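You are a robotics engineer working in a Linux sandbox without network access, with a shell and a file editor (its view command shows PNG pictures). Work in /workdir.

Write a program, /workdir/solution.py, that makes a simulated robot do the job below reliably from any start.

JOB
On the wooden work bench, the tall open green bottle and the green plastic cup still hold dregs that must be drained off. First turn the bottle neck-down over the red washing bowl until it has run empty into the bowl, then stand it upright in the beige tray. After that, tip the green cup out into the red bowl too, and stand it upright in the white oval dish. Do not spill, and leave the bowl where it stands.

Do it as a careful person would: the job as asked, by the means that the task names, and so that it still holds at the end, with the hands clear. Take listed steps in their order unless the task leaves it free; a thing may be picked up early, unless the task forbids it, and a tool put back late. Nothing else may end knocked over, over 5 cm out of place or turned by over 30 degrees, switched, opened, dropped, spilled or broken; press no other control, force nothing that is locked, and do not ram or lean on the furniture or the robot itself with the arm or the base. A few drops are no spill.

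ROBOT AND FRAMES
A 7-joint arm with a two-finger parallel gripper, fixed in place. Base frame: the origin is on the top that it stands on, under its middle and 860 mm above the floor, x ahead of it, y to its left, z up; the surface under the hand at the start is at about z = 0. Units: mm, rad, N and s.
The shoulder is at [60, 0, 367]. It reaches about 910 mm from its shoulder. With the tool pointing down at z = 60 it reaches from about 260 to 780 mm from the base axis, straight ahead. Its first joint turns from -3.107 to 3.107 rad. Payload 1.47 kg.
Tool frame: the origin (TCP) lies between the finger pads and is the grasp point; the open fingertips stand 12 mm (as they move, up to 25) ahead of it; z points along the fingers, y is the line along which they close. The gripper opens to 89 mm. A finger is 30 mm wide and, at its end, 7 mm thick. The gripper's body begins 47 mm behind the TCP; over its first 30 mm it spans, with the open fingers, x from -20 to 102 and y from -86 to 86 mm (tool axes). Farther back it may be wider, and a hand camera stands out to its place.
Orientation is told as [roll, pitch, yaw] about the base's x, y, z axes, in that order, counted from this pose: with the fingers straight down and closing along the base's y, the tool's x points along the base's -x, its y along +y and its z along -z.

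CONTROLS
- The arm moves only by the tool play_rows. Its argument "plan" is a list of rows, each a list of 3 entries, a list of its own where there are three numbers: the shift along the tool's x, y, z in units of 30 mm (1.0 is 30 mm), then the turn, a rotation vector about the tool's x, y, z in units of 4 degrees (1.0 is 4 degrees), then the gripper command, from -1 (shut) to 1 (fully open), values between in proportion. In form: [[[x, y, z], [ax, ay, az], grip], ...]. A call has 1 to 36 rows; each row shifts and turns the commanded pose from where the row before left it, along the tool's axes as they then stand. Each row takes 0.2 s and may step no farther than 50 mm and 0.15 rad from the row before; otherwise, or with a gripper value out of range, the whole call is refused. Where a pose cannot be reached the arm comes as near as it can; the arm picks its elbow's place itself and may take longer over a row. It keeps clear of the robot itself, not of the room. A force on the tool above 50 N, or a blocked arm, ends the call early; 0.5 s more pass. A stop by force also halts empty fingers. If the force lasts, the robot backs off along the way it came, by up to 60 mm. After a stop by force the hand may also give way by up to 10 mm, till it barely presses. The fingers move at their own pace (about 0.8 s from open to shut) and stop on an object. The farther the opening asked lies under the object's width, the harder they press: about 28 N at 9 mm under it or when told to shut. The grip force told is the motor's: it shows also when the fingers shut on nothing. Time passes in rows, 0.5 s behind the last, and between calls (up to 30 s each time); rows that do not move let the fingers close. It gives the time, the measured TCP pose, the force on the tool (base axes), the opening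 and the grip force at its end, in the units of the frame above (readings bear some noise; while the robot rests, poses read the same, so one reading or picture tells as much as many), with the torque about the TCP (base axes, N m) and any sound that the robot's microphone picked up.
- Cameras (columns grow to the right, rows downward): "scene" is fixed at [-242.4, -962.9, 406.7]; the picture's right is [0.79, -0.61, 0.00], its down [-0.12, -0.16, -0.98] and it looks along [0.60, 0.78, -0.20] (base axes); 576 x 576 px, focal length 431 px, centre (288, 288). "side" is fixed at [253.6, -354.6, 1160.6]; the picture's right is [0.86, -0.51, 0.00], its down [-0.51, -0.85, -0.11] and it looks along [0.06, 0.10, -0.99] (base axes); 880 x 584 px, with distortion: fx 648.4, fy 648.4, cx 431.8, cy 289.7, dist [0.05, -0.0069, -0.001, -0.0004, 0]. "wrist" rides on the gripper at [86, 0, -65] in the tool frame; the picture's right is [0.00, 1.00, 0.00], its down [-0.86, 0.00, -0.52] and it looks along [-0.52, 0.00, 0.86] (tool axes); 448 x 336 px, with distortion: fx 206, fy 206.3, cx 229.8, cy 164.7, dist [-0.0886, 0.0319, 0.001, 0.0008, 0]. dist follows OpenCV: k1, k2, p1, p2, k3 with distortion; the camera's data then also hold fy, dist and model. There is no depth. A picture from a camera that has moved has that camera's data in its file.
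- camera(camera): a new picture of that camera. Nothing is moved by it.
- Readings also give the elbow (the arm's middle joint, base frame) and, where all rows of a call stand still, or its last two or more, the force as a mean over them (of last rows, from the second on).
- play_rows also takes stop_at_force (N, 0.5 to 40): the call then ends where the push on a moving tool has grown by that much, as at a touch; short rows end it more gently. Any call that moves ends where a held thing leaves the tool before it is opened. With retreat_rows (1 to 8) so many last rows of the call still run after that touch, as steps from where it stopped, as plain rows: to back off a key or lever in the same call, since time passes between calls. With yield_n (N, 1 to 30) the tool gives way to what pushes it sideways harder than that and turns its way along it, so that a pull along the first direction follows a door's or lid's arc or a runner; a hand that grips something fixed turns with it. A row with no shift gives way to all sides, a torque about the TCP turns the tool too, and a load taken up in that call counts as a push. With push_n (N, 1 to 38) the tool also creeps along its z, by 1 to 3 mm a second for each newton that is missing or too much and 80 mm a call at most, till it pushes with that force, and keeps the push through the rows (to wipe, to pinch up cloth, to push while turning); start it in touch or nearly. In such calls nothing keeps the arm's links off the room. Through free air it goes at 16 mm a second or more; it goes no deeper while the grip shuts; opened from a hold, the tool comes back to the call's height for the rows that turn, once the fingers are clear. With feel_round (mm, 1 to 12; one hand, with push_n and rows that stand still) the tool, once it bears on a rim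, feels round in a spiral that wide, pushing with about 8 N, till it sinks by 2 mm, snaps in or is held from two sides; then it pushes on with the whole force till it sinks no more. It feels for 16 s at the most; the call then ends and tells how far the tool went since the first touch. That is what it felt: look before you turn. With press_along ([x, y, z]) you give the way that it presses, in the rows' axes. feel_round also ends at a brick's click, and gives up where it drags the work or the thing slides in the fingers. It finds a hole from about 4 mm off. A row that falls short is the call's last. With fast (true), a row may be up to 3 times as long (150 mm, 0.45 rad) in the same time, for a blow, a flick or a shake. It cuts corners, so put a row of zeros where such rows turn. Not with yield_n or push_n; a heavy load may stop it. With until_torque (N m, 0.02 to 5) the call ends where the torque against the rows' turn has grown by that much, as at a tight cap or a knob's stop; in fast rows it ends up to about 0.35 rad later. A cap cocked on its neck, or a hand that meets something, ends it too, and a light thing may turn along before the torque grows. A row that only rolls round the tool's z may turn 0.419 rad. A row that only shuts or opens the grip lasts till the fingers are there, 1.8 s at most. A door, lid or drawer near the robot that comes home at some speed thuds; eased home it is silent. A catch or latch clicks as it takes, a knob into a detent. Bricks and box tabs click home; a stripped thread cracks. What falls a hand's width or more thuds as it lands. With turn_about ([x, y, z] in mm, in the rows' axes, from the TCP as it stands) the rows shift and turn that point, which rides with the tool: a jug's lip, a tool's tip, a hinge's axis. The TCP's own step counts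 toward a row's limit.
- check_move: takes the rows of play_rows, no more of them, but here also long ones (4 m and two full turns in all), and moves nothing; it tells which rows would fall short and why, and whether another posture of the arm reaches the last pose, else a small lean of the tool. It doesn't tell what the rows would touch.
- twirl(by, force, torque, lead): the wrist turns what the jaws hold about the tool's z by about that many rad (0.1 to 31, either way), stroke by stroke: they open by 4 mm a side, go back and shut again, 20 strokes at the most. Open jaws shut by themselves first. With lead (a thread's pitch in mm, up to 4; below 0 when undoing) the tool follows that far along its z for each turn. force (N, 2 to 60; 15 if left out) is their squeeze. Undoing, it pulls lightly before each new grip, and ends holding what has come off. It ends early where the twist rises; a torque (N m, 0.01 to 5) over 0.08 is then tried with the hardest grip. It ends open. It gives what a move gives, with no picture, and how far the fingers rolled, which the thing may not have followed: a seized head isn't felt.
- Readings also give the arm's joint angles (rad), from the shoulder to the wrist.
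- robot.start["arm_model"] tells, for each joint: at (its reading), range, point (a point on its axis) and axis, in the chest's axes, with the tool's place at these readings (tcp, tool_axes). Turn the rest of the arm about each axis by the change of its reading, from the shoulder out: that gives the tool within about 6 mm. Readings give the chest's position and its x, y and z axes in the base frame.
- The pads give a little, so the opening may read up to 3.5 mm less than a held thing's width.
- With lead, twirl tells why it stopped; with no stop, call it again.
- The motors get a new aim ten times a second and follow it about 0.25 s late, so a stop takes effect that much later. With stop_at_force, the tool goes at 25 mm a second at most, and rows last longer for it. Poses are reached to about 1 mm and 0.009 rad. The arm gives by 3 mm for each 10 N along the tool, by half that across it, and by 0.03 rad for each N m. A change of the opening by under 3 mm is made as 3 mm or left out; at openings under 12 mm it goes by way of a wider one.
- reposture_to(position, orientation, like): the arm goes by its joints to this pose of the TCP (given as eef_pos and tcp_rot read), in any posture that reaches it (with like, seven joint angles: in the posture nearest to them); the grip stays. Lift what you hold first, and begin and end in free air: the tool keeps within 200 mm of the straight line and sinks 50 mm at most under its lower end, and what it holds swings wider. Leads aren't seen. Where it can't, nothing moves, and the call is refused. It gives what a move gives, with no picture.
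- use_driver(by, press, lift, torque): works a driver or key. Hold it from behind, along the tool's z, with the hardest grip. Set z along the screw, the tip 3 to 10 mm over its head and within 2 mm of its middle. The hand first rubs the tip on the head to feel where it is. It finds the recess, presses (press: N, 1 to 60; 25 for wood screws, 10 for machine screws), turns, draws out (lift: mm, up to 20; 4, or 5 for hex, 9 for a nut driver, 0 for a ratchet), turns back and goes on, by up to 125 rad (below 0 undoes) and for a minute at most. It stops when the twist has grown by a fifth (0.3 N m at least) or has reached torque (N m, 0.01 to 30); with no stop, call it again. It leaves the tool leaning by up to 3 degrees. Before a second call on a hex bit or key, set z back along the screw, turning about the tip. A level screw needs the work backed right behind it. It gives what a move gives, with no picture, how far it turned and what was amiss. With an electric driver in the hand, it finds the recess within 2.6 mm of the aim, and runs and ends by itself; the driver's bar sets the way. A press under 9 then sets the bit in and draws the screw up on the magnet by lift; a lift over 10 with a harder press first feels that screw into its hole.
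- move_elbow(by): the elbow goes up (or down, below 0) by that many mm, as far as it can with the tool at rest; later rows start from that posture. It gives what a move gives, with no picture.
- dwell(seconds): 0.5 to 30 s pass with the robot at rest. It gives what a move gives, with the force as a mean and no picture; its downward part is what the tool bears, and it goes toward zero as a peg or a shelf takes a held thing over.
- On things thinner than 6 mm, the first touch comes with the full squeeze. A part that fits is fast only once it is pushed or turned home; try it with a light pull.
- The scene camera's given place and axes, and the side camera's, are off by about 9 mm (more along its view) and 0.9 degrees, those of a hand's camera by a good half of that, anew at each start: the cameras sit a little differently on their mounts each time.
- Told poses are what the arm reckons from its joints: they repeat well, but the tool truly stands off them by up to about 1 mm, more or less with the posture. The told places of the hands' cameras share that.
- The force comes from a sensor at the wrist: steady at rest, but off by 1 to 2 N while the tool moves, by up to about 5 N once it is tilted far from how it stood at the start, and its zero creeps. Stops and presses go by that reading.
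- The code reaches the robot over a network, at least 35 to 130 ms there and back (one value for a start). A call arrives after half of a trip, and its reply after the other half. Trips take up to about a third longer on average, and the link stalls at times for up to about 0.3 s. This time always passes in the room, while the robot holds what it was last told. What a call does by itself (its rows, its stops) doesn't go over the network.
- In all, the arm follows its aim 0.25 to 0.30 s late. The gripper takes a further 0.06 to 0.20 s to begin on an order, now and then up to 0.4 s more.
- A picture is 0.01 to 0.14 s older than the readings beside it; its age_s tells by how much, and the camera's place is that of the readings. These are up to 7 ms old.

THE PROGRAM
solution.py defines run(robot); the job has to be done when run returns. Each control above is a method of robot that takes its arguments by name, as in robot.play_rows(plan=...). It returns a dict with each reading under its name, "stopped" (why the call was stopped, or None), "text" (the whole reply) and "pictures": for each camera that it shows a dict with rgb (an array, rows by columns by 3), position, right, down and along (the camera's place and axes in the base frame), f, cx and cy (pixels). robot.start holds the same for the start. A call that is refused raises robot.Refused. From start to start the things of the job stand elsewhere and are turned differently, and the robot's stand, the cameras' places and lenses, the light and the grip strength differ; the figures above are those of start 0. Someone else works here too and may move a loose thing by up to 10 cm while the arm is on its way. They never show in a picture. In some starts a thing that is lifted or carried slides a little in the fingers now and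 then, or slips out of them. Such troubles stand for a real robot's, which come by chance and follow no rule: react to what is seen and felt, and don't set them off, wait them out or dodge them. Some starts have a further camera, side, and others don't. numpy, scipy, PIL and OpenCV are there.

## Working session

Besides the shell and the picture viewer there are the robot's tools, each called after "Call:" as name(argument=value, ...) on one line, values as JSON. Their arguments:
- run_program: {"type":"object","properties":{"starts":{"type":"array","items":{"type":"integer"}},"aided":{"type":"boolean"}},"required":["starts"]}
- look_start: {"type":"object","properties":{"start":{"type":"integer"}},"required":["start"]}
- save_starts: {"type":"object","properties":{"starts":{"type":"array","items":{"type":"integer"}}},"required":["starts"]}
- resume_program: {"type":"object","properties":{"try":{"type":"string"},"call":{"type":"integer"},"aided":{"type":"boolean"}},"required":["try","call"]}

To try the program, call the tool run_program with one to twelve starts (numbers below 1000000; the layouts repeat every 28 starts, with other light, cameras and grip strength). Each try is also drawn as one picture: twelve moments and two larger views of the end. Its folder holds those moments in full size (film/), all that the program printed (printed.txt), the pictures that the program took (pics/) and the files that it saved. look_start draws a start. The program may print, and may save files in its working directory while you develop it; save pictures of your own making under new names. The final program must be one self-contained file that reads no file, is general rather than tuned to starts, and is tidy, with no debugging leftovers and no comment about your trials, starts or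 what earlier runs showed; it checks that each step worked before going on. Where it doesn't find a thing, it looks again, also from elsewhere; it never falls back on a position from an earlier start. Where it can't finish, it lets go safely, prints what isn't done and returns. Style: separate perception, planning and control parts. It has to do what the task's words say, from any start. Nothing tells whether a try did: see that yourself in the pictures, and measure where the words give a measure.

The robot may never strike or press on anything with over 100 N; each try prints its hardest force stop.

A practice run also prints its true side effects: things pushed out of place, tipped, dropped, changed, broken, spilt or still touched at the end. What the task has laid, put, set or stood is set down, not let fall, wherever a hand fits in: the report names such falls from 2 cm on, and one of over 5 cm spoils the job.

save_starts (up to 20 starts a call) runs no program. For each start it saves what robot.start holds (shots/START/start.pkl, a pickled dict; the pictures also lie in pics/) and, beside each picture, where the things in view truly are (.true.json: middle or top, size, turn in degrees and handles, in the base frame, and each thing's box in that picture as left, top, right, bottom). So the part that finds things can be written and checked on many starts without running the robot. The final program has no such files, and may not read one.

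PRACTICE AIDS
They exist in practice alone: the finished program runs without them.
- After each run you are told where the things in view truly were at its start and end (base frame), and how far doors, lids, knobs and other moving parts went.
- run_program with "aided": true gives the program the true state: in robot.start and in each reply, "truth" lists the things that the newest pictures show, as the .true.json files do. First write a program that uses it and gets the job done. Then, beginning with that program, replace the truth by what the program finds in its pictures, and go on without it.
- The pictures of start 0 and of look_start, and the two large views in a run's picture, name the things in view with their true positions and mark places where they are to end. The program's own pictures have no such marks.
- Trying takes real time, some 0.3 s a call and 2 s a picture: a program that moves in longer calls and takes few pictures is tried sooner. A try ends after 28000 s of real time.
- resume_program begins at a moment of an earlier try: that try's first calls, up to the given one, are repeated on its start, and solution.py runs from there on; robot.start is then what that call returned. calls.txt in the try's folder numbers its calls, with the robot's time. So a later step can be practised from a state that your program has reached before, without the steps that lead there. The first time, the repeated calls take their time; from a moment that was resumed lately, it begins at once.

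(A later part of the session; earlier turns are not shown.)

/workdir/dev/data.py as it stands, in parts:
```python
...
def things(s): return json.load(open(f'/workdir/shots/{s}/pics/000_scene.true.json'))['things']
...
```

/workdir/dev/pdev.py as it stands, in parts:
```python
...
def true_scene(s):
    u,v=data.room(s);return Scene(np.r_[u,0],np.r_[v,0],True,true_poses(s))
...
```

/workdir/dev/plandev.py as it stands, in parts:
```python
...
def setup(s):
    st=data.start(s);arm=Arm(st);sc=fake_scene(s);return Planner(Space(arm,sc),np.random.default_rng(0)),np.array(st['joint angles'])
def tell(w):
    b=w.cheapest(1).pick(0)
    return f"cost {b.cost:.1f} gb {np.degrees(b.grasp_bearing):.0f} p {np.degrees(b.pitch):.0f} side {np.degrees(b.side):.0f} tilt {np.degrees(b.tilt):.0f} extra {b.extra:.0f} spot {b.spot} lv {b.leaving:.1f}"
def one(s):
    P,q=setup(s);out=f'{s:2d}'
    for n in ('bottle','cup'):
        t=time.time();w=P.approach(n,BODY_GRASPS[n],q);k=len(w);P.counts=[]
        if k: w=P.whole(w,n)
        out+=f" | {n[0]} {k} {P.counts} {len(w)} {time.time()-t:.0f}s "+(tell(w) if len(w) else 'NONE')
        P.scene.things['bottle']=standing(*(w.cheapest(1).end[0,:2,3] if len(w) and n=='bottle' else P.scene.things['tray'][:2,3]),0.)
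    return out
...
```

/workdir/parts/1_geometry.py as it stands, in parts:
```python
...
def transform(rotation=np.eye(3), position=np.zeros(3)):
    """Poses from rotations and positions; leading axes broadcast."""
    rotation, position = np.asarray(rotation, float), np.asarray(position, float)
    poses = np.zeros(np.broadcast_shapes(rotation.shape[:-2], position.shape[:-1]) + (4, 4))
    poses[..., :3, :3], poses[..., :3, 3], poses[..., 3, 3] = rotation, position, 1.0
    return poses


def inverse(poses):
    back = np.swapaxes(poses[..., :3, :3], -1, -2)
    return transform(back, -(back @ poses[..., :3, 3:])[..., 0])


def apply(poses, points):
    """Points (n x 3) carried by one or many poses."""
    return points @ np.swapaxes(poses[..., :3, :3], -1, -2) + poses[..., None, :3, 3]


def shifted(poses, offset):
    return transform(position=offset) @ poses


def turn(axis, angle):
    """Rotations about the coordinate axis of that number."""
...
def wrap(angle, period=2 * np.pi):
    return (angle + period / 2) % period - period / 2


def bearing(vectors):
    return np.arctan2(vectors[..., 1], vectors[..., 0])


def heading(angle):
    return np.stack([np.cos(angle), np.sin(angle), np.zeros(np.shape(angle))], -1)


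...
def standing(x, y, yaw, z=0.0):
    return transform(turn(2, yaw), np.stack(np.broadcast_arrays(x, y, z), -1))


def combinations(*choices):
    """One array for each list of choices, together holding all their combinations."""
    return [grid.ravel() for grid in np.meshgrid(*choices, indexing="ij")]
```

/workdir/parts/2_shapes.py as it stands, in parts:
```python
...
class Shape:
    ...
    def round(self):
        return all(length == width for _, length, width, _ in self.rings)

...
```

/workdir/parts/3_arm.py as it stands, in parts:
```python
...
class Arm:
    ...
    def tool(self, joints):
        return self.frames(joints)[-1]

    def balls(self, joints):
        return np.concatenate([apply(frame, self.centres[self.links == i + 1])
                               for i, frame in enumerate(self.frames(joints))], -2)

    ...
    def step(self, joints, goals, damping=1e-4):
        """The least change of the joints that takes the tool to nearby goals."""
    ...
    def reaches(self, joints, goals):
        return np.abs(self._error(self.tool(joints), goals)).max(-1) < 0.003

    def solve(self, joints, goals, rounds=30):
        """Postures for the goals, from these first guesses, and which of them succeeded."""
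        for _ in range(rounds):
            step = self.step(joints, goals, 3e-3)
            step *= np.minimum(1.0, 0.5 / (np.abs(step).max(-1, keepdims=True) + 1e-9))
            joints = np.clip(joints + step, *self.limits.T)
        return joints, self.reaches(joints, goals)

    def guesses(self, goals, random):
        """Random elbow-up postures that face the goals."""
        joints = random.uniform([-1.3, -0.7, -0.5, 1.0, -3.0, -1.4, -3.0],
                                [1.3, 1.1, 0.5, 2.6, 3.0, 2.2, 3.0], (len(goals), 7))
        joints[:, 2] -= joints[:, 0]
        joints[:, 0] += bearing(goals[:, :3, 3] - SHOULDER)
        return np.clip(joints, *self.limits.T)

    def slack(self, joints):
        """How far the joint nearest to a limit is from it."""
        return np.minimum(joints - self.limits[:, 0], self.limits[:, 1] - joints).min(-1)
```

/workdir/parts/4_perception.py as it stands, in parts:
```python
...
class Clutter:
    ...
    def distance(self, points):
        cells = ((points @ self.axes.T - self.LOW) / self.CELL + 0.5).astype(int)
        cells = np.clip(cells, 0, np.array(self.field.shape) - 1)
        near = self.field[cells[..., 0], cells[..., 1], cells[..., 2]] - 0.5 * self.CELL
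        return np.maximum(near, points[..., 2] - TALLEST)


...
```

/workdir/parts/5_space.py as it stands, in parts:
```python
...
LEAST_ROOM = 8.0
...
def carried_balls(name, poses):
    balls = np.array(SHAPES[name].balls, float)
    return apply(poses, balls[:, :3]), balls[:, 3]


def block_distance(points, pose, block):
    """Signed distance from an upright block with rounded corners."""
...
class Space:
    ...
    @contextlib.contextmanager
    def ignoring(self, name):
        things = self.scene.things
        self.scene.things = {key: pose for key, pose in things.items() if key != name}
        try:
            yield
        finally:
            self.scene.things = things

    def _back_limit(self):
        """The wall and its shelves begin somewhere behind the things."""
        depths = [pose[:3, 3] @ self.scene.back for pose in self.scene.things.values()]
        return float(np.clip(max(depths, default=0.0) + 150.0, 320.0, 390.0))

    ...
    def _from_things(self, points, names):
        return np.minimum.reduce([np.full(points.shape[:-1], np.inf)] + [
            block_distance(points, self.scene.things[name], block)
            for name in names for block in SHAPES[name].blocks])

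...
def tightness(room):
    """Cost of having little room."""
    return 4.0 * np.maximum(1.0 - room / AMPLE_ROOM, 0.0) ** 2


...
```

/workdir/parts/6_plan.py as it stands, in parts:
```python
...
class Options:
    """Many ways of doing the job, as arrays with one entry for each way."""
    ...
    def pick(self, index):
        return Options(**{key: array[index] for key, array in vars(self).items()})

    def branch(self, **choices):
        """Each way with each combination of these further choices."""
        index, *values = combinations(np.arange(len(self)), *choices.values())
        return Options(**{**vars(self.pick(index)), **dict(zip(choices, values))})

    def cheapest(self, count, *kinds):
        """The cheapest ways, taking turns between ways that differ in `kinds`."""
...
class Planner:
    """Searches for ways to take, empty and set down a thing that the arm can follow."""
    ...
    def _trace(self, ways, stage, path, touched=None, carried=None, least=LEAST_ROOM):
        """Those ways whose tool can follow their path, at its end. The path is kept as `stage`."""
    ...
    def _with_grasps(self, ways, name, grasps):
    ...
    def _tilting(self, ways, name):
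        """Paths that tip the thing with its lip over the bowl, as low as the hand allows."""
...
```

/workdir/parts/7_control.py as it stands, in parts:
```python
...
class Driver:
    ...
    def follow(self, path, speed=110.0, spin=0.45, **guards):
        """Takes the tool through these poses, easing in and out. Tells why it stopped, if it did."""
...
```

```bash
cd /workdir/dev; cat > blame.py <<'E'
from plandev import *
import collections
def blame(sp,q,touched=None,carried=None,grip=None):
    arm,sc=sp.arm,sp.scene;B=arm.balls(q);out=[]
    P=B[sp.outer];R=arm.radii[sp.outer];L=[f'L{l}' for l in arm.links[sp.outer]]
    if carried:
        p,r=carried_balls(carried,arm.tool(q)@grip);inner=arm.links<6
        d=np.linalg.norm(p[:,None]-B[inner],axis=-1)-r[:,None]-arm.radii[inner];out.append((d.min(),f'obj-L{arm.links[inner][d.min(0).argmin()]}'))
        P=np.r_[P,p];R=np.r_[R,r];L+=['obj']*len(r)
    L=np.array(L)
    src={'bench':P[:,2]+5,'wall':sp._back_limit()+20-P@sc.back,'clut':sc.clutter.distance(P)}
    for n,(po,b) in zip(('plate','col','mast'),sp.stand): src[n]=block_distance(P,po,b)
    for n in sc.things:
        if n!=carried: src[n]=np.where((L=='L7')&(n==touched),1e3,sp._from_things(P,[n]))
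    for n,d in src.items(): i=(d-R).argmin();out.append(((d-R)[i],f'{L[i]}-{n}'))
    i,j=sp.pairs;d=np.linalg.norm(B[i]-B[j],axis=-1)-arm.radii[i]-arm.radii[j];k=d.argmin();out.append((d[k],f'L{arm.links[i[k]]}-L{arm.links[j[k]]}'))
    return min(out)
def why(P,ways,path,touched=None,carried=None,least=8,n=60):
    C=collections.Counter();arm=P.arm
    for i in np.random.default_rng(0).permutation(len(ways))[:n]:
        q=ways.joints[i];res='ok';worst=(1e3,'');bef=arm.tool(q)
        for g in path[i]:
            m=q+arm.step(q,g);m+=arm.step(m,g);d,a=gap(bef,g);bef=g
            if arm.slack(m)<0: j=np.minimum(m-arm.limits[:,0],arm.limits[:,1]-m).argmin();res=f'q{j+1}{"+" if m[j]>1 else "-"}';break
            if not arm.reaches(m,g) or np.abs(m-q).max()/(d/150+a+.01)>4: res='sing';break
            q=m;worst=min(worst,blame(P.space,q,touched,carried,ways.grip[i] if carried else None))
        C[worst[1] if res=='ok' and worst[0]<least else res]+=1
    return ' '.join(f'{k}:{v}' for k,v in C.most_common(7))
def install(stages=None):
    old=Planner._trace
    def tr(self,ways,stage,path,*a,**k):
        r=old(self,ways,stage,path,*a,**k)
        if len(ways) and len(r)<.6*len(ways): print(f'   {stage} {len(ways)}>{len(r)}',why(self,ways,path,*a,**k))
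        return r
    Planner._trace=tr
if __name__=='__main__':
    install()
    for s in map(int,sys.argv[1:]):
        sc=true_scene(s);print(s,*[f"{n}({p[:3,3]@sc.along:.0f},{p[:3,3]@sc.back:.0f})" for n,p in sc.things.items()],'axis',np.degrees(wrap(np.arctan2(sc.things['bottle'][:3,0]@sc.back,sc.things['bottle'][:3,0]@sc.along),np.pi)).round());print(one(s))
E
export OMP_NUM_THREADS=1 OPENBLAS_NUM_THREADS=1; python blame.py 3 4 5 15 21 11; python -c "
from plandev import *
print(setup(1)[0].arm.range)"
```

```text
3 bottle(351,-23) bowl(420,160) tray(740,202) cup(482,-13) dish(742,-40) axis 30.0
   descend 79>25 ok:17 L6-mast:13 q4+:8 L5-mast:7 L4-wall:3 L5-L7:3 L4-mast:3
   carry 5000>171 L6-wall:22 q7-:14 q4+:10 q6+:4 L5-wall:4 sing:2 ok:2
   tipping 171>0 q7-:20 L6-clut:16 q4+:15 L5-wall:4 L6-wall:2 q5+:1 L4-wall:1
   descend 500>268 ok:33 L4-wall:7 sing:6 L3-mast:4 q1+:3 q7-:2 L4-mast:2
   reach 198>118 ok:32 L7-bowl:24 q1+:1 L5-plate:1 L4-clut:1 sing:1
   tipping 770>142 q7+:35 L5-wall:10 ok:6 q1+:3 q6-:2 sing:2 L6-bottle:2
   transfer 900>339 ok:22 sing:16 q4-:10 q7+:9 q5-:2 q1+:1
 3 | b 21 [20, 0] 0 2s NONE | c 118 [60, 142] 326 3s cost 7.9 gb 90 p 26 side 50 tilt 123 extra 30 spot 0 lv -1.0
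4 bottle(308,-53) bowl(423,174) tray(687,203) cup(511,-57) dish(886,-30) axis 30.0
   descend 92>54 ok:30 q4+:9 L3-mast:7 L6-plate:2 q7-:2 L1-L7:2 L1-L5:2
   carry 5000>618 q7-:16 L6-wall:14 q7+:10 ok:8 q6+:5 q1-:4 sing:2
   tipping 618>58 q7+:16 L6-clut:13 L6-wall:6 q7-:6 L6-plate:3 sing:3 q5+:2
   transfer 2700>597 sing:16 ok:13 q4-:10 q5+:6 q5-:4 q7+:4 L6-wall:3
   carry 1232>649 ok:33 sing:8 q7+:5 q1-:5 q5-:3 q7-:2 L6-wall:1
   tipping 649>41 q4-:12 q7+:10 q1-:10 sing:8 ok:6 L5-wall:6 q6-:3
   transfer 900>48 sing:35 q4-:13 ok:4 q7+:3 q1-:2 q5-:2 L7-bottle:1
   retreat 38>0 sing:38
 4 | b 43 [43, 58] 506 4s cost 6.2 gb 180 p 19 side 70 tilt 163 extra 30 spot 0 lv -0.8 | c 301 [60, 41] 0 3s NONE
5 bottle(314,-83) bowl(381,134) tray(672,237) cup(537,-74) dish(844,-72) axis 78.0
   descend 111>42 ok:25 L3-mast:13 L4-wall:9 L4-mast:9 q6-:2 L5-L7:1 L5-clut:1
   carry 5000>507 q4+:22 sing:10 ok:7 L5-wall:7 L3-mast:5 L6-clut:2 q6-:2
   tipping 507>1 q7-:24 L6-clut:14 q6-:10 q4+:3 L5-wall:3 sing:2 L7-clut:2
   transfer 90>5 sing:24 L6-wall:13 q7-:10 L4-wall:5 q5+:4 ok:3 q4-:1
   carry 1230>630 ok:23 sing:9 q4+:8 q5-:5 q7-:5 q7+:3 L7-clut:2
   tipping 630>156 ok:19 q7+:17 q7-:11 sing:5 L5-wall:3 q4+:2 L6-bottle:1
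   transfer 900>241 sing:21 q4-:19 ok:13 q7+:5 q1+:1 q5-:1
 5 | b 32 [31, 1] 5 3s cost 12.5 gb 180 p 19 side -50 tilt 149 extra 65 spot 0 lv 0.5 | c 196 [60, 156] 222 3s cost 8.1 gb 195 p 36 side 50 tilt 123 extra 30 spot 0 lv -0.5
15 bottle(379,-41) bowl(420,160) tray(701,185) cup(495,-91) dish(699,-86) axis 3.0
   descend 23>2 q4+:8 L4-mast:3 q7-:3 ok:2 L6-mast:2 L5-L7:2 q6+:1
   reach 2>1 ok:1 sing:1
   carry 1440>0 L4-wall:15 q6+:13 q7-:12 q4+:10 L6-wall:4 L5-wall:3 sing:3
   descend 447>240 ok:29 L3-mast:17 L4-mast:4 L4-wall:3 sing:3 q4+:1 L6-bottle:1
   carry 1192>488 ok:19 L6-wall:10 sing:7 q7-:6 q7+:5 q4+:3 q5+:3
   tipping 488>48 q7+:18 L5-wall:15 sing:9 ok:4 L6-bottle:4 q4-:3 L4-wall:2
   transfer 900>394 ok:20 sing:16 q1+:9 q7+:7 q4-:4 q5+:1 q6-:1
15 | b 1 [1, 0] 0 1s NONE | c 185 [60, 48] 363 3s cost 9.4 gb 60 p 56 side -50 tilt 112 extra 0 spot 0 lv 0.8
21 bottle(382,-81) bowl(383,159) tray(690,180) cup(612,-49) dish(787,37) axis 49.0
   descend 103>28 ok:15 L4-mast:12 L4-wall:11 L3-mast:11 L5-mast:6 q1+:2 L6-mast:2
   carry 5000>110 L6-wall:30 q4+:16 q7-:4 L5-wall:4 L7-clut:3 L3-mast:2 sing:1
   tipping 110>2 q7-:22 L6-clut:11 q4+:9 L4-wall:7 obj-clut:5 L6-wall:4 q7+:2
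   transfer 180>66 ok:23 sing:11 q7+:10 q4-:10 q5-:6
   carry 1230>512 ok:25 sing:10 q4+:8 L6-wall:7 L7-clut:2 L3-mast:2 q7-:2
   tipping 512>65 q7+:18 ok:12 L5-wall:11 sing:6 q4+:4 L6-bottle:4 q7-:3
   transfer 900>217 sing:18 ok:14 q5-:8 q4-:6 q7+:4 obj-bottle:4 q4+:3
21 | b 22 [22, 2] 62 3s cost 14.7 gb -7 p 19 side 110 tilt 163 extra 65 spot 0 lv -1.0 | c 208 [60, 65] 192 3s cost 8.5 gb 30 p 46 side 50 tilt 123 extra 0 spot 0 lv -0.5
11 bottle(201,45) bowl(414,206) tray(669,206) cup(570,-14) dish(732,-1) axis 61.0
   descend 107>0 L5-wall:19 L7-clut:9 L7-col:7 L3-mast:6 q7-:5 q4+:4 L6-wall:4
   carry 1206>649 ok:35 sing:8 q5-:5 q1-:3 q7+:3 L5-wall:2 L6-wall:2
   tipping 649>33 q7+:18 q4-:15 sing:9 q6-:6 L6-bottle:6 L5-wall:1 q1-:1
   transfer 900>254 ok:20 sing:19 q4-:5 L7-bottle:5 q7+:3 L5-bottle:2 L3-mast:1
11 | b 0 [] 0 0s NONE | c 275 [60, 33] 230 3s cost 10.2 gb 255 p 56 side 50 tilt 123 extra 30 spot 0 lv -0.5
[[-3.05  3.05]
 [-2.02  2.06]
 [-3.05  3.05]
 [-0.05  3.16]
 [-3.05  3.05]
 [-1.66  3.11]
 [-3.05  3.05]]
```

```bash
cd /workdir/dev; cat > t.py <<'E'
from blame import *
def free(s):
    P,q=setup(s);name='bottle';sc=P.scene;t=time.time()
    w=Options(place=sc.things[name][None],cost=np.zeros(1));w=P._with_grasps(w,name,replace(BODY_GRASPS[name],bearings=(0.,)))
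    toward=bearing(sc.things['bowl'][:3,3]-SHOULDER)
    w=w.branch(azimuth=toward+np.arange(-10,11)*.3,tilt=(2.85,),side=np.radians([-110,-90,-70,-50,-30,30,50,70,90,110]),extra=(0.,30.,65.),inset=(0.,))
    path,lip,wet=P._tilting(w,name);w.tipping=path;w.lip=lip[:,-7:].mean(1);w.cost=.04*w.extra+.02*(w.lip-130);w=w.pick(~wet).branch(k=np.arange(5))
    w.joints,ok=P.arm.solve(P.arm.guesses(w.tipping[:,0],P.random),w.tipping[:,0]);w=w.pick(ok);w.upright=w.joints
    w=P._trace(w,'tipping',w.tipping,carried=name);sg=1 if s not in data.LEFT else -1
    o=f'{s} {len(w)} {time.time()-t:.0f}s'
    b=w.cheapest(3,w.azimuth,w.side)
    for i in range(len(b)):
        x=b.pick(i);az=heading(x.azimuth)
        o+=f"\n    c{x.cost:.1f} p{np.degrees(x.pitch):.0f} az{np.degrees(np.arctan2(az@sc.back,az@sc.along)):.0f} side{np.degrees(x.side):.0f} ex{x.extra:.0f} lip{x.lip:.0f} {x.upright.round(1)} {x.joints.round(1)}"
    return o
import multiprocessing as mp
with mp.Pool(2) as p:
    for o in p.imap(free,[3,5,15,21,11,25,12,0]): print(o)
E
export OMP_NUM_THREADS=1 OPENBLAS_NUM_THREADS=1; python t.py
```

```text
3 105 1s
    c1.3 p0 az120 side50 ex0 lip107 [ 1.   0.7  0.1  1.8 -0.9  2.1  2.7] [ 0.2  1.1  0.5  1.1 -0.1  2.4  0.5]
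    c1.4 p0 az103 side70 ex0 lip109 [ 1.7  0.6 -0.6  2.2 -0.9  1.6  2.6] [ 1.1  0.9 -0.2  1.6 -0.5  2.  -0.2]
    c1.5 p10 az86 side70 ex0 lip112 [ 1.8  0.3 -0.6  2.5 -1.1  1.4  2.7] [ 1.3  0.9 -0.4  1.8 -0.6  1.9 -0.2]
5 219 1s
    c1.2 p10 az153 side50 ex0 lip107 [-1.5 -1.1  2.1  1.6 -0.   2.   2.2] [-2.6 -1.   2.7  1.4  0.7  2.3  0.3]
    c1.2 p0 az135 side50 ex0 lip107 [ 1.7  1.  -0.8  1.8 -0.3  1.9  2.4] [ 0.6  0.9 -0.3  1.4  0.4  2.2  0.3]
    c1.2 p10 az-173 side70 ex0 lip112 [ 1.2  1.2 -0.9  1.2  0.3  2.4  2.5] [ 0.5  1.1 -0.3  1.3  0.6  2.4  0.5]
15 89 1s
    c1.3 p0 az120 side50 ex0 lip107 [ 1.   0.7  0.1  1.8 -0.9  2.1  2.7] [ 0.2  1.1  0.5  1.1 -0.1  2.4  0.5]
    c1.4 p0 az103 side70 ex0 lip109 [ 1.7  0.6 -0.6  2.2 -0.9  1.6  2.6] [ 1.1  0.9 -0.2  1.6 -0.5  2.  -0.2]
    c1.5 p10 az86 side70 ex0 lip112 [ 1.8  0.3 -0.6  2.5 -1.1  1.4  2.7] [ 1.3  0.9 -0.4  1.8 -0.6  1.9 -0.2]
21 110 1s
    c1.7 p19 az88 side70 ex0 lip118 [ 0.9  0.   0.2  2.6 -1.1  1.4  2.7] [ 0.8  0.9  0.2  1.8 -0.8  2.3  0.1]
    c1.8 p0 az122 side50 ex0 lip107 [ 1.   0.6  0.2  1.9 -0.8  2.   2.8] [ 0.2  1.   0.4  1.4 -0.1  2.2  0.5]
    c1.9 p0 az-169 side90 ex0 lip120 [ 0.8  1.1 -0.4  1.1  0.1  2.5  2.8] [ 0.3  1.3  0.5  1.  -0.2  2.5  0.6]
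11 123 1s
    c1.4 p0 az103 side50 ex0 lip107 [ 0.5  1.1 -1.2  2.4 -0.6  0.9  2.3] [-0.8  1.2 -0.5  1.  -0.1  2.3 -0.4]
    c1.4 p0 az120 side70 ex0 lip109 [-0.3  0.7 -0.5  2.  -0.9  1.6  2.6] [-0.9  1.  -0.2  1.3 -0.6  2.1 -0.3]
    c1.4 p0 az103 side70 ex0 lip109 [-0.1  0.5 -0.6  2.3 -1.2  1.4  2.7] [-0.6  0.9 -0.3  1.7 -0.7  1.8 -0.3]
25 430 1s
    c1.2 p0 az-147 side-50 ex0 lip107 [ 0.3  0.9  0.3  1.5  0.4  2.2 -2.7] [ 1.3  0.8 -0.1  1.6 -0.4  2.  -0.6]
    c1.2 p19 az-164 side-50 ex0 lip110 [-0.1  1.2  1.2  1.5 -0.3  2.2 -2.2] [ 0.9  1.   0.6  1.6 -0.9  2.4 -0.3]
    c1.2 p10 az162 side50 ex0 lip107 [ 1.6  1.1 -0.8  1.2  0.2  2.4  2.6] [ 0.9  0.8 -0.5  1.9  1.   2.1  0.4]
12 148 1s
    c1.3 p0 az29 side70 ex0 lip109 [-1.1  1.1  0.3  1.8 -0.7 -1.2 -0. ] [ 0.2  1.3 -0.8  1.9  0.7 -0.9 -2.4]
    c1.5 p0 az81 side-90 ex0 lip120 [-1.7  1.7  1.4  1.5  0.   0.8 -1.8] [-1.5  1.3  1.   1.4  0.8  1.   0.6]
    c1.5 p10 az46 side-70 ex0 lip112 [-0.8  0.5  0.   2.   2.2  1.  -2.6] [-1.   1.2  0.1  1.1  1.4  1.7  0.6]
0 255 1s
    c1.1 p0 az44 side-70 ex0 lip109 [-2.   1.5  1.   2.2 -1.3 -0.5 -0.5] [-2.   1.5  1.2  1.8  0.2  0.8  0.9]
    c1.3 p10 az61 side50 ex0 lip107 [-1.6  1.2  0.7  1.4 -2.1 -0.9  0.8] [-1.1  0.7  0.7  2.3 -2.6  1.6 -0.3]
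    c1.4 p19 az27 side-50 ex0 lip110 [ 1.5 -0.8 -2.2  2.5 -0.3 -0.9 -0.6] [ 1.7 -1.5 -2.2  1.   0.4  1.7  0.9]
```

```bash
cd /workdir; cat > parts/6_plan.py <<'E'
# ======================================================================================
# Planning: the job's movements
# ======================================================================================

@dataclass(frozen=True)
class Grasps:
    """A family of grasps. The hand comes from the side, with the fingers pitched down."""
    width: float
    height: float    # of the grasp point
    short: float     # how far the grasp point stays short of the thing's axis
    run_up: float
    bearings: tuple  # against the thing's length
    pitches: tuple
    rolls: tuple = (0.0,)  # 0: the camera is on top
    skew_cost: float = 0.0


def around(count):
    return tuple(np.arange(count) * 2 * np.pi / count)


BODY_GRASPS = {
    "bottle": Grasps(68.0, 146.0, 6.0, 90.0, tuple(np.add.outer(around(2), np.arange(-2, 3) * 0.12).flat),
                     (0.0, 0.17, 0.33), around(2), 30.0),
    "cup": Grasps(63.0, 48.0, 3.0, 80.0, around(24), (0.45, 0.62, 0.8, 0.98)),
}
NECK_GRASPS = Grasps(29.0, 254.0, 4.0, 65.0, around(18), (0.35, 0.7, 1.05, 1.4))
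EMPTYING_TILTS = {"bottle": (2.85, 2.6), "cup": (2.15, 1.95)}
FLOWING_TILT = {"bottle": 1.45, "cup": 0.9}
DESTINATIONS = {"bottle": "tray", "cup": "dish"}
HOVER = 55.0       # a thing is checked at this height above its place
FREE_AIR = 290.0   # the hand comes down to a grasp from this height


def line(first, last, count):
    """Poses along straight lines (many at once), without their beginnings."""
    part = np.linspace(0.0, 1.0, count + 1)[1:, None]
    spin = Rotation.from_matrix(np.swapaxes(first[:, :3, :3], -1, -2) @ last[:, :3, :3]).as_rotvec()
    turns = Rotation.from_rotvec((part * spin[:, None]).reshape(-1, 3)).as_matrix()
    return transform(first[:, None, :3, :3] @ turns.reshape(len(first), count, 3, 3),
                     first[:, None, :3, 3] + part * (last - first)[:, None, :3, 3])


def arc(first, last, count):
    """Like a line, but curving round the arm's column."""
    def about_column(angles):
        return standing(*SHOULDER[:2], angles) @ standing(*-SHOULDER[:2], 0.0)

    swing = wrap(bearing(last[:, :3, 3] - SHOULDER) - bearing(first[:, :3, 3] - SHOULDER))
    return (about_column(np.outer(swing, np.linspace(0.0, 1.0, count + 1)[1:]))
            @ line(first, about_column(-swing) @ last, count))


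def raised(poses, heights):
    return shifted(poses, np.asarray(heights)[..., None] * UP)


def backed_off(tools, distance):
    return tools @ transform(position=-distance * UP)


class Ways:
    """Many ways of doing the job, as arrays with one entry for each way."""

    def __init__(self, **arrays):
        self.__dict__.update(arrays)

    def __len__(self):
        return len(self.cost)

    def pick(self, index):
        return Ways(**{key: array[index] for key, array in vars(self).items()})

    def branch(self, most=None, random=None, **choices):
        """Each way with each combination of further choices, or a sample that favours cheap ways."""
        index, *values = combinations(np.arange(len(self)), *choices.values())
        kept = slice(None)
        if most:
            kept = np.argsort(self.cost[index] - 1.5 * random.gumbel(size=len(index)))[:most]
        return Ways(**{**vars(self.pick(index[kept])),
                       **{key: value[kept] for key, value in zip(choices, values)}})

    def cheapest(self, count, *kinds):
        """The cheapest ways, taking turns between ways that differ in `kinds`."""
        order = np.argsort(self.cost)
        if kinds and len(self):
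            kind = np.unique(np.c_[kinds].round(1), axis=0, return_inverse=True)[1].ravel()[order]
            by_kind = np.argsort(kind, kind="stable")
            rank = np.empty(len(order))
            rank[by_kind] = np.arange(len(order)) - np.searchsorted(kind[by_kind], kind[by_kind])
            order = order[np.argsort(self.cost[order] + 1.5 * rank)]
        return self.pick(order[:count])

    def best(self):
        return self.pick(np.argmin(self.cost)) if len(self) else None

    @property
    def facing(self):
        """The fingers' bearing in the held thing's frame."""
        return bearing(self.grip[..., 2, :3])


class Planner:
    """Searches for ways to take, empty and set down a thing that the arm can follow."""

    def __init__(self, space, random):
        self.space, self.arm, self.scene, self.random = space, space.arm, space.scene, random

    def _trace(self, ways, stage, path, touched=None, carried=None, least=LEAST_ROOM):
        """Those ways whose tool can follow their path, at its end. The path is kept as `stage`."""
        arm, joints, alive = self.arm, ways.joints, np.arange(len(ways))
        trail = np.zeros(path.shape[:2] + (7,))
        effort, slack = np.zeros(len(ways)), np.full(len(ways), np.inf)
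        before, allowed = arm.tool(joints), np.minimum(arm.slack(joints) - 0.03, 0.0)
        for k in range(path.shape[1]):
            goals = path[alive, k]
            moved = joints + arm.step(joints, goals)
            moved += arm.step(moved, goals)
            distance, angle = gap(before, goals)
            change = np.abs(moved - joints).max(-1)
            gearing = change / (distance / 150.0 + angle + 0.01)
            effort[alive] += 0.25 * change * np.maximum(gearing, 1.0) ** 1.5
            slack[alive] = np.minimum(slack[alive], arm.slack(moved))
            trail[alive, k] = moved
            good = (slack[alive] > allowed[alive]) & (gearing < 6.5) & arm.reaches(moved, goals)
            alive, joints, before = alive[good], moved[good], goals[good]
        room = np.full(len(ways), np.inf)
        for k in reversed(range(path.shape[1])):
            room[alive] = np.minimum(room[alive], self.space.room(
                trail[alive, k], touched, carried, ways.grip[alive] if carried else None))
            alive = alive[room[alive] > least]
        cost = ways.cost + effort + tightness(room) + 40.0 * np.maximum(0.3 - slack, 0.0) ** 2
        return Ways(**{**vars(ways), "joints": trail[:, -1], "cost": cost, stage: path}).pick(alive)

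    @staticmethod
    def _with_grasps(ways, grasps):
        ways = ways.branch(skew=grasps.bearings, pitch=grasps.pitches, roll=grasps.rolls)
        hand = transform(turn(2, ways.skew)) @ transform(
            turn(1, ways.pitch) @ FINGERS_SIDEWAYS @ turn(2, ways.roll), [-grasps.short, 0.0, grasps.height])
        ways.grip, ways.grasp = inverse(hand), ways.place @ hand
        ways.ready = backed_off(ways.grasp, grasps.run_up)
        ways.cost = ways.cost + grasps.skew_cost * wrap(ways.skew, np.pi) ** 2 + 0.5 * ways.roll
        return ways

    def approach(self, name, grasps, places, tries):
        """Ways to a grasp of the thing standing at these places, from any posture above it."""
        ways = self._with_grasps(Ways(place=places, cost=np.zeros(len(places))), grasps)
        wrists = backed_off(ways.grasp, 170.0)[:, :3, 3]
        ways = ways.pick(np.linalg.norm(wrists - SHOULDER, axis=1) < 790.0).branch(attempt=np.arange(tries))
        ways.joints, reached = self.arm.solve(self.arm.guesses(ways.ready, self.random), ways.ready)
        ways = ways.pick(reached & (self.arm.slack(ways.joints) > 0.05))
        ways.own_cost = ways.cost
        over = raised(ways.ready, np.maximum(FREE_AIR - ways.ready[:, 2, 3], 40.0))
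        ways = self._trace(ways, "descend", line(ways.ready, over, 6))
        ways.posture, ways.cost = ways.joints, ways.own_cost
        return self._close_in(ways, name, grasps)

    def approach_from(self, name, grasps, joints):
        """Ways to a grasp that go on from the present posture."""
        ways = Ways(place=self.scene.things[name][None], cost=np.zeros(1), joints=joints[None])
        ways = self._with_grasps(ways, grasps)
        distance, angle = gap(self.arm.tool(joints), ways.ready)
        ways.cost, ways.posture = ways.cost + 3.0 * angle, ways.joints
        return self._close_in(ways.pick((distance < 400.0) & (angle < 0.8)), name, grasps)

    def _close_in(self, ways, name, grasps):
        ways = self._trace(ways, "descend", line(self.arm.tool(ways.joints), ways.ready, 7))
        ways = self._trace(ways, "reach", line(ways.ready, ways.grasp, 3), touched=name, least=4.0)
        return self._trace(ways, "lift", line(ways.grasp, raised(ways.grasp, HOVER), 2),
                           touched=name, least=3.0)

    @staticmethod
    def holding(joints, grip):
        return Ways(joints=joints[None], grip=grip[None], cost=np.zeros(1))

    def _carry(self, ways, stage, name, goals, levels):
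        """Up, over and down to where the thing has these poses, its foot at one of these levels."""
        ways.goal = goals
        ways = ways.branch(level=levels)
        first, last = self.arm.tool(ways.joints), ways.goal @ inverse(ways.grip)
        foot = (first @ ways.grip)[:, 2, 3]
        level = np.maximum(ways.level, np.minimum(foot, ways.goal[:, 2, 3]))
        ways.cost = ways.cost + 0.004 * level
        up = raised(first, np.maximum(level - foot, 0.0))
        down = raised(last, np.maximum(level - ways.goal[:, 2, 3], 0.0))
        path = np.concatenate([line(first, up, 3), arc(up, down, 12), line(down, last, 3)], 1)
        return self._trace(ways, stage, path, carried=name)

    def to_bowl(self, ways, name):
        """Ways on to where the thing hangs upright over the bowl."""
        ways = ways.branch(azimuth=around(24))
        x, y, z = self.scene.things["bowl"][:3, 3]
        goals = standing(x, y, ways.azimuth - ways.facing, z + SHAPES["bowl"].height + HOVER)
        return self._carry(ways, "carry", name, goals, (130.0, 280.0))

    def pour(self, ways, name, most):
        """Ways on through the tipping and back: the lip over the bowl, as low as the hand allows."""
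        shape, bowl = SHAPES[name], self.scene.things["bowl"][:3, 3]
        ways = ways.branch(most, self.random, tilt=EMPTYING_TILTS[name], extra=(0.0, 30.0, 60.0),
                           side=np.radians([-110, -90, -70, -50, -30, 30, 50, 70, 90, 110]))
        tilts = np.outer(ways.tilt, np.linspace(0.0, 1.0, 17))
        lip_way = (ways.azimuth + ways.side)[:, None]
        poses = transform(turn(2, lip_way) @ turn(1, tilts) @ turn(2, -(ways.facing + ways.side))[:, None])
        lips = shape.rings[-1][1] * heading(ways.facing + ways.side) + shape.height * UP
        aims = bowl - 12.0 * heading(lip_way)
        poses = shifted(poses, aims - apply(poses, lips[:, None, None])[:, :, 0])
        tools = poses @ inverse(ways.grip)[:, None]
        hand = self.arm.links == HAND
        balls, radii = apply(tools, self.arm.centres[hand]), self.arm.radii[hand]
        own, own_radii = carried_balls(name, poses)
        lowest = np.minimum((balls[..., 2] - radii).min(-1), (own[..., 2] - own_radii).min(-1))
        rise = bowl[2] + SHAPES["bowl"].height + 25.0 + ways.extra[:, None] - lowest
        flowing = tilts > FLOWING_TILT[name]
        under = np.linalg.norm((balls - aims[:, :, None])[..., :2], axis=-1) < radii + 8.0
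        wet = (under & (balls[..., 2] < bowl[2]) & flowing[..., None]).any((1, 2))
        ways.tipping, ways.fall = raised(tools, rise), (rise * flowing).max(1)
        ways.cost = ways.cost + 0.04 * (ways.fall - 110.0) + 5.0 * (EMPTYING_TILTS[name][0] - ways.tilt)
        ways = ways.pick(~wet)
        ways = self._trace(ways, "line_up", line(self.arm.tool(ways.joints), ways.tipping[:, 0], 2),
                           carried=name)
        ways.upright = ways.joints
        ways = self._trace(ways, "tipping", ways.tipping, carried=name)
        ways.joints = ways.upright
        return ways

    def to_place(self, ways, name, spots, levels=(110.0, 280.0)):
        """Ways on to stand the thing at one of these spots (x, y, z, cost), and back from it."""
        ways = ways.branch(spot=np.arange(len(spots)), leaving=around(24))
        x, y, z, cost = spots[ways.spot].T
        ways.cost = ways.cost + cost
        ways.end = standing(x, y, bearing(spots[ways.spot, :3] - SHOULDER) + ways.leaving - ways.facing, z)
        return self.let_go(self._carry(ways, "transfer", name, raised(ways.end, HOVER), levels), name)

    def let_go(self, ways, name):
        """Ways on, down to the pose `end` and back from the thing standing there."""
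        with self.space.supposing(name, None):
            ways = self._trace(ways, "lower", line(self.arm.tool(ways.joints), ways.end @ inverse(ways.grip), 2),
                               least=3.0)
            last = ways.end @ inverse(ways.grip)
            away = backed_off(last, 75.0)
            path = np.concatenate([line(last, away, 3), line(away, raised(away, 110.0), 3)], 1)
            return self._trace(ways, "retreat", path, least=3.0)

    def spots(self, name):
        """Where in its destination the thing may stand."""
        base = DESTINATIONS[name]
        offsets = np.array([0.0, -35.0, 35.0] if base == "tray" else [0.0])
        spots = apply(self.scene.things[base], np.outer(offsets, [1, 0, 0]) + SHAPES[base].floor * UP)
        return np.c_[spots, np.abs(offsets) / 30.0]

    def emptying(self, ways, name, effort=1):
        """Ways on from holding the full thing to the end."""
        def kinds(ways):
            return ways.facing, ways.grip[:, 0, 2], ways.joints[:, 6].round() // 2

        ways = self.to_bowl(ways.cheapest(50 * effort, *kinds(ways)), name)
        ways = self.pour(ways, name, 4000 * effort)
        return self.to_place(ways.cheapest(20 * effort, *kinds(ways)), name, self.spots(name))
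E
python - <<'E'
s=open('/workdir/parts/5_space.py').read()
a=s.index('    def ignoring');b=s.index('        try:')
s=s[:a]+'''    def supposing(self, name, pose):
        """For a while, has the thing stand at that pose, or nowhere."""
        things = self.scene.things
        self.scene.things = {key: value for key, value in {**things, name: pose}.items() if value is not None}
'''+s[b:]
open('/workdir/parts/5_space.py','w').write(s)
s=open('/workdir/dev/plandev.py').read()
a=s.index('def tell');b=s.index("if __name__")
s=s[:a]+'''def tell(b):
    return f"c{b.cost:.1f} sk{np.degrees(b.skew):.0f} p{np.degrees(b.pitch):.0f} r{b.roll:.0f} sd{np.degrees(b.side):.0f} t{np.degrees(b.tilt):.0f} f{b.fall:.0f} sp{b.spot}"
def one(s):
    P,q=setup(s);out=f'{s:2d}'
    for n in ('bottle','cup'):
        t=time.time();w=P.approach(n,BODY_GRASPS[n],P.scene.things[n][None],12);k=len(w)
        w=P.emptying(w,n);b=w.best()
        out+=f" | {k} {len(w)} {time.time()-t:.0f}s "+(tell(b) if b else 'NONE')
        P.scene.things['bottle']=standing(*(b.end[:2,3] if b and n=='bottle' else P.scene.things['tray'][:2,3]),0.)
    return out
'''+s[b:]
s=s.replace("(tell(b) if b else","(tell(b) if b is not None else").replace("if b and n==","if b is not None and n==")
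open('/workdir/dev/plandev.py','w').write(s)
E
cd dev; export OMP_NUM_THREADS=1 OPENBLAS_NUM_THREADS=1; time python plandev.py 2>&1 | tail -30
```

```text
 0 | 0 0 0s NONE | 255 116 1s c9.3 sk165 p36 r0 sd30 t123 f172 sp0
 1 | 48 478 3s c9.0 sk173 p19 r3 sd50 t163 f166 sp0 | 174 49 1s c13.2 sk165 p26 r0 sd30 t112 f165 sp0
 2 | 78 471 2s c7.3 sk187 p19 r0 sd-70 t163 f180 sp0 | 175 219 1s c9.2 sk165 p36 r0 sd30 t112 f165 sp0
 3 | 25 24 1s c25.1 sk180 p19 r0 sd-110 t163 f224 sp0 | 119 216 2s c9.0 sk75 p26 r0 sd30 t123 f167 sp0
 4 | 98 466 2s c7.4 sk180 p10 r0 sd70 t163 f178 sp0 | 253 45 1s c9.2 sk60 p26 r0 sd30 t123 f167 sp0
 5 | 72 342 3s c7.8 sk0 p19 r3 sd30 t163 f161 sp0 | 221 138 2s c8.9 sk180 p36 r0 sd30 t123 f172 sp0
 6 | 139 459 3s c5.8 sk0 p0 r0 sd50 t163 f166 sp0 | 333 254 2s c9.6 sk90 p36 r0 sd30 t123 f142 sp0
 7 | 59 470 2s c7.8 sk0 p19 r3 sd-50 t163 f166 sp0 | 220 60 1s c10.3 sk180 p36 r0 sd50 t123 f174 sp0
 8 | 76 461 2s c6.0 sk180 p19 r0 sd50 t163 f166 sp0 | 194 209 1s c9.1 sk135 p36 r0 sd50 t123 f174 sp0
 9 | 108 377 2s c7.8 sk180 p10 r0 sd70 t163 f178 sp0 | 149 185 2s c9.7 sk165 p36 r0 sd50 t123 f174 sp0
10 | 47 321 2s c8.1 sk187 p19 r0 sd70 t163 f150 sp0 | 149 238 1s c9.7 sk180 p46 r0 sd50 t123 f186 sp0
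11 | 0 0 0s NONE | 265 226 2s c9.9 sk120 p26 r0 sd30 t112 f165 sp0
12 | 0 0 0s NONE | 254 345 2s c10.0 sk315 p56 r0 sd-50 t112 f177 sp0
13 | 132 406 3s c6.3 sk0 p19 r0 sd50 t163 f166 sp0 | 235 137 2s c10.3 sk120 p26 r0 sd-30 t112 f165 sp0
14 | 80 194 2s c8.2 sk187 p19 r0 sd-70 t163 f180 sp0 | 230 300 2s c9.6 sk195 p56 r0 sd-50 t123 f195 sp0
15 | 14 570 2s c10.0 sk-14 p19 r3 sd-50 t163 f166 sp0 | 182 243 1s c9.7 sk255 p26 r0 sd30 t123 f167 sp0
16 | 16 174 1s c10.2 sk187 p19 r0 sd50 t163 f166 sp0 | 170 246 2s c9.4 sk330 p46 r0 sd50 t123 f186 sp0
17 | 142 457 2s c6.9 sk7 p0 r0 sd50 t163 f166 sp0 | 242 31 2s c11.7 sk165 p26 r0 sd30 t123 f137 sp0
19 | 12 587 2s c7.8 sk194 p19 r0 sd50 t163 f166 sp0 | 222 105 2s c9.9 sk240 p36 r0 sd30 t123 f172 sp0
20 | 0 0 0s NONE | 265 312 2s c9.4 sk30 p46 r0 sd50 t123 f186 sp0
21 | 93 509 3s c8.8 sk-7 p19 r3 sd-50 t163 f166 sp0 | 185 134 1s c10.5 sk30 p26 r0 sd50 t123 f137 sp0
22 | 86 228 2s c7.9 sk0 p19 r0 sd70 t163 f180 sp0 | 161 223 1s c10.4 sk60 p26 r0 sd30 t123 f167 sp0
23 | 77 555 2s c6.3 sk0 p19 r0 sd50 t163 f166 sp0 | 296 271 2s c9.3 sk75 p46 r0 sd30 t112 f168 sp0
24 | 71 439 2s c7.2 sk180 p19 r0 sd70 t163 f180 sp0 | 277 389 2s c9.4 sk240 p56 r0 sd-50 t123 f195 sp0
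25 | 38 170 2s c8.3 sk7 p19 r0 sd-50 t163 f166 sp0 | 215 34 2s c9.6 sk195 p46 r0 sd-50 t123 f186 sp0
26 | 13 51 1s c11.1 sk7 p19 r0 sd70 t163 f180 sp0 | 189 230 1s c9.9 sk195 p46 r0 sd-50 t112 f166 sp0
27 | 26 524 2s c8.1 sk7 p19 r3 sd-50 t163 f166 sp0 | 205 20 1s c11.0 sk195 p36 r0 sd30 t112 f165 sp0
real	0m48.838s
user	1m28.310s
sys	0m4.571s
```

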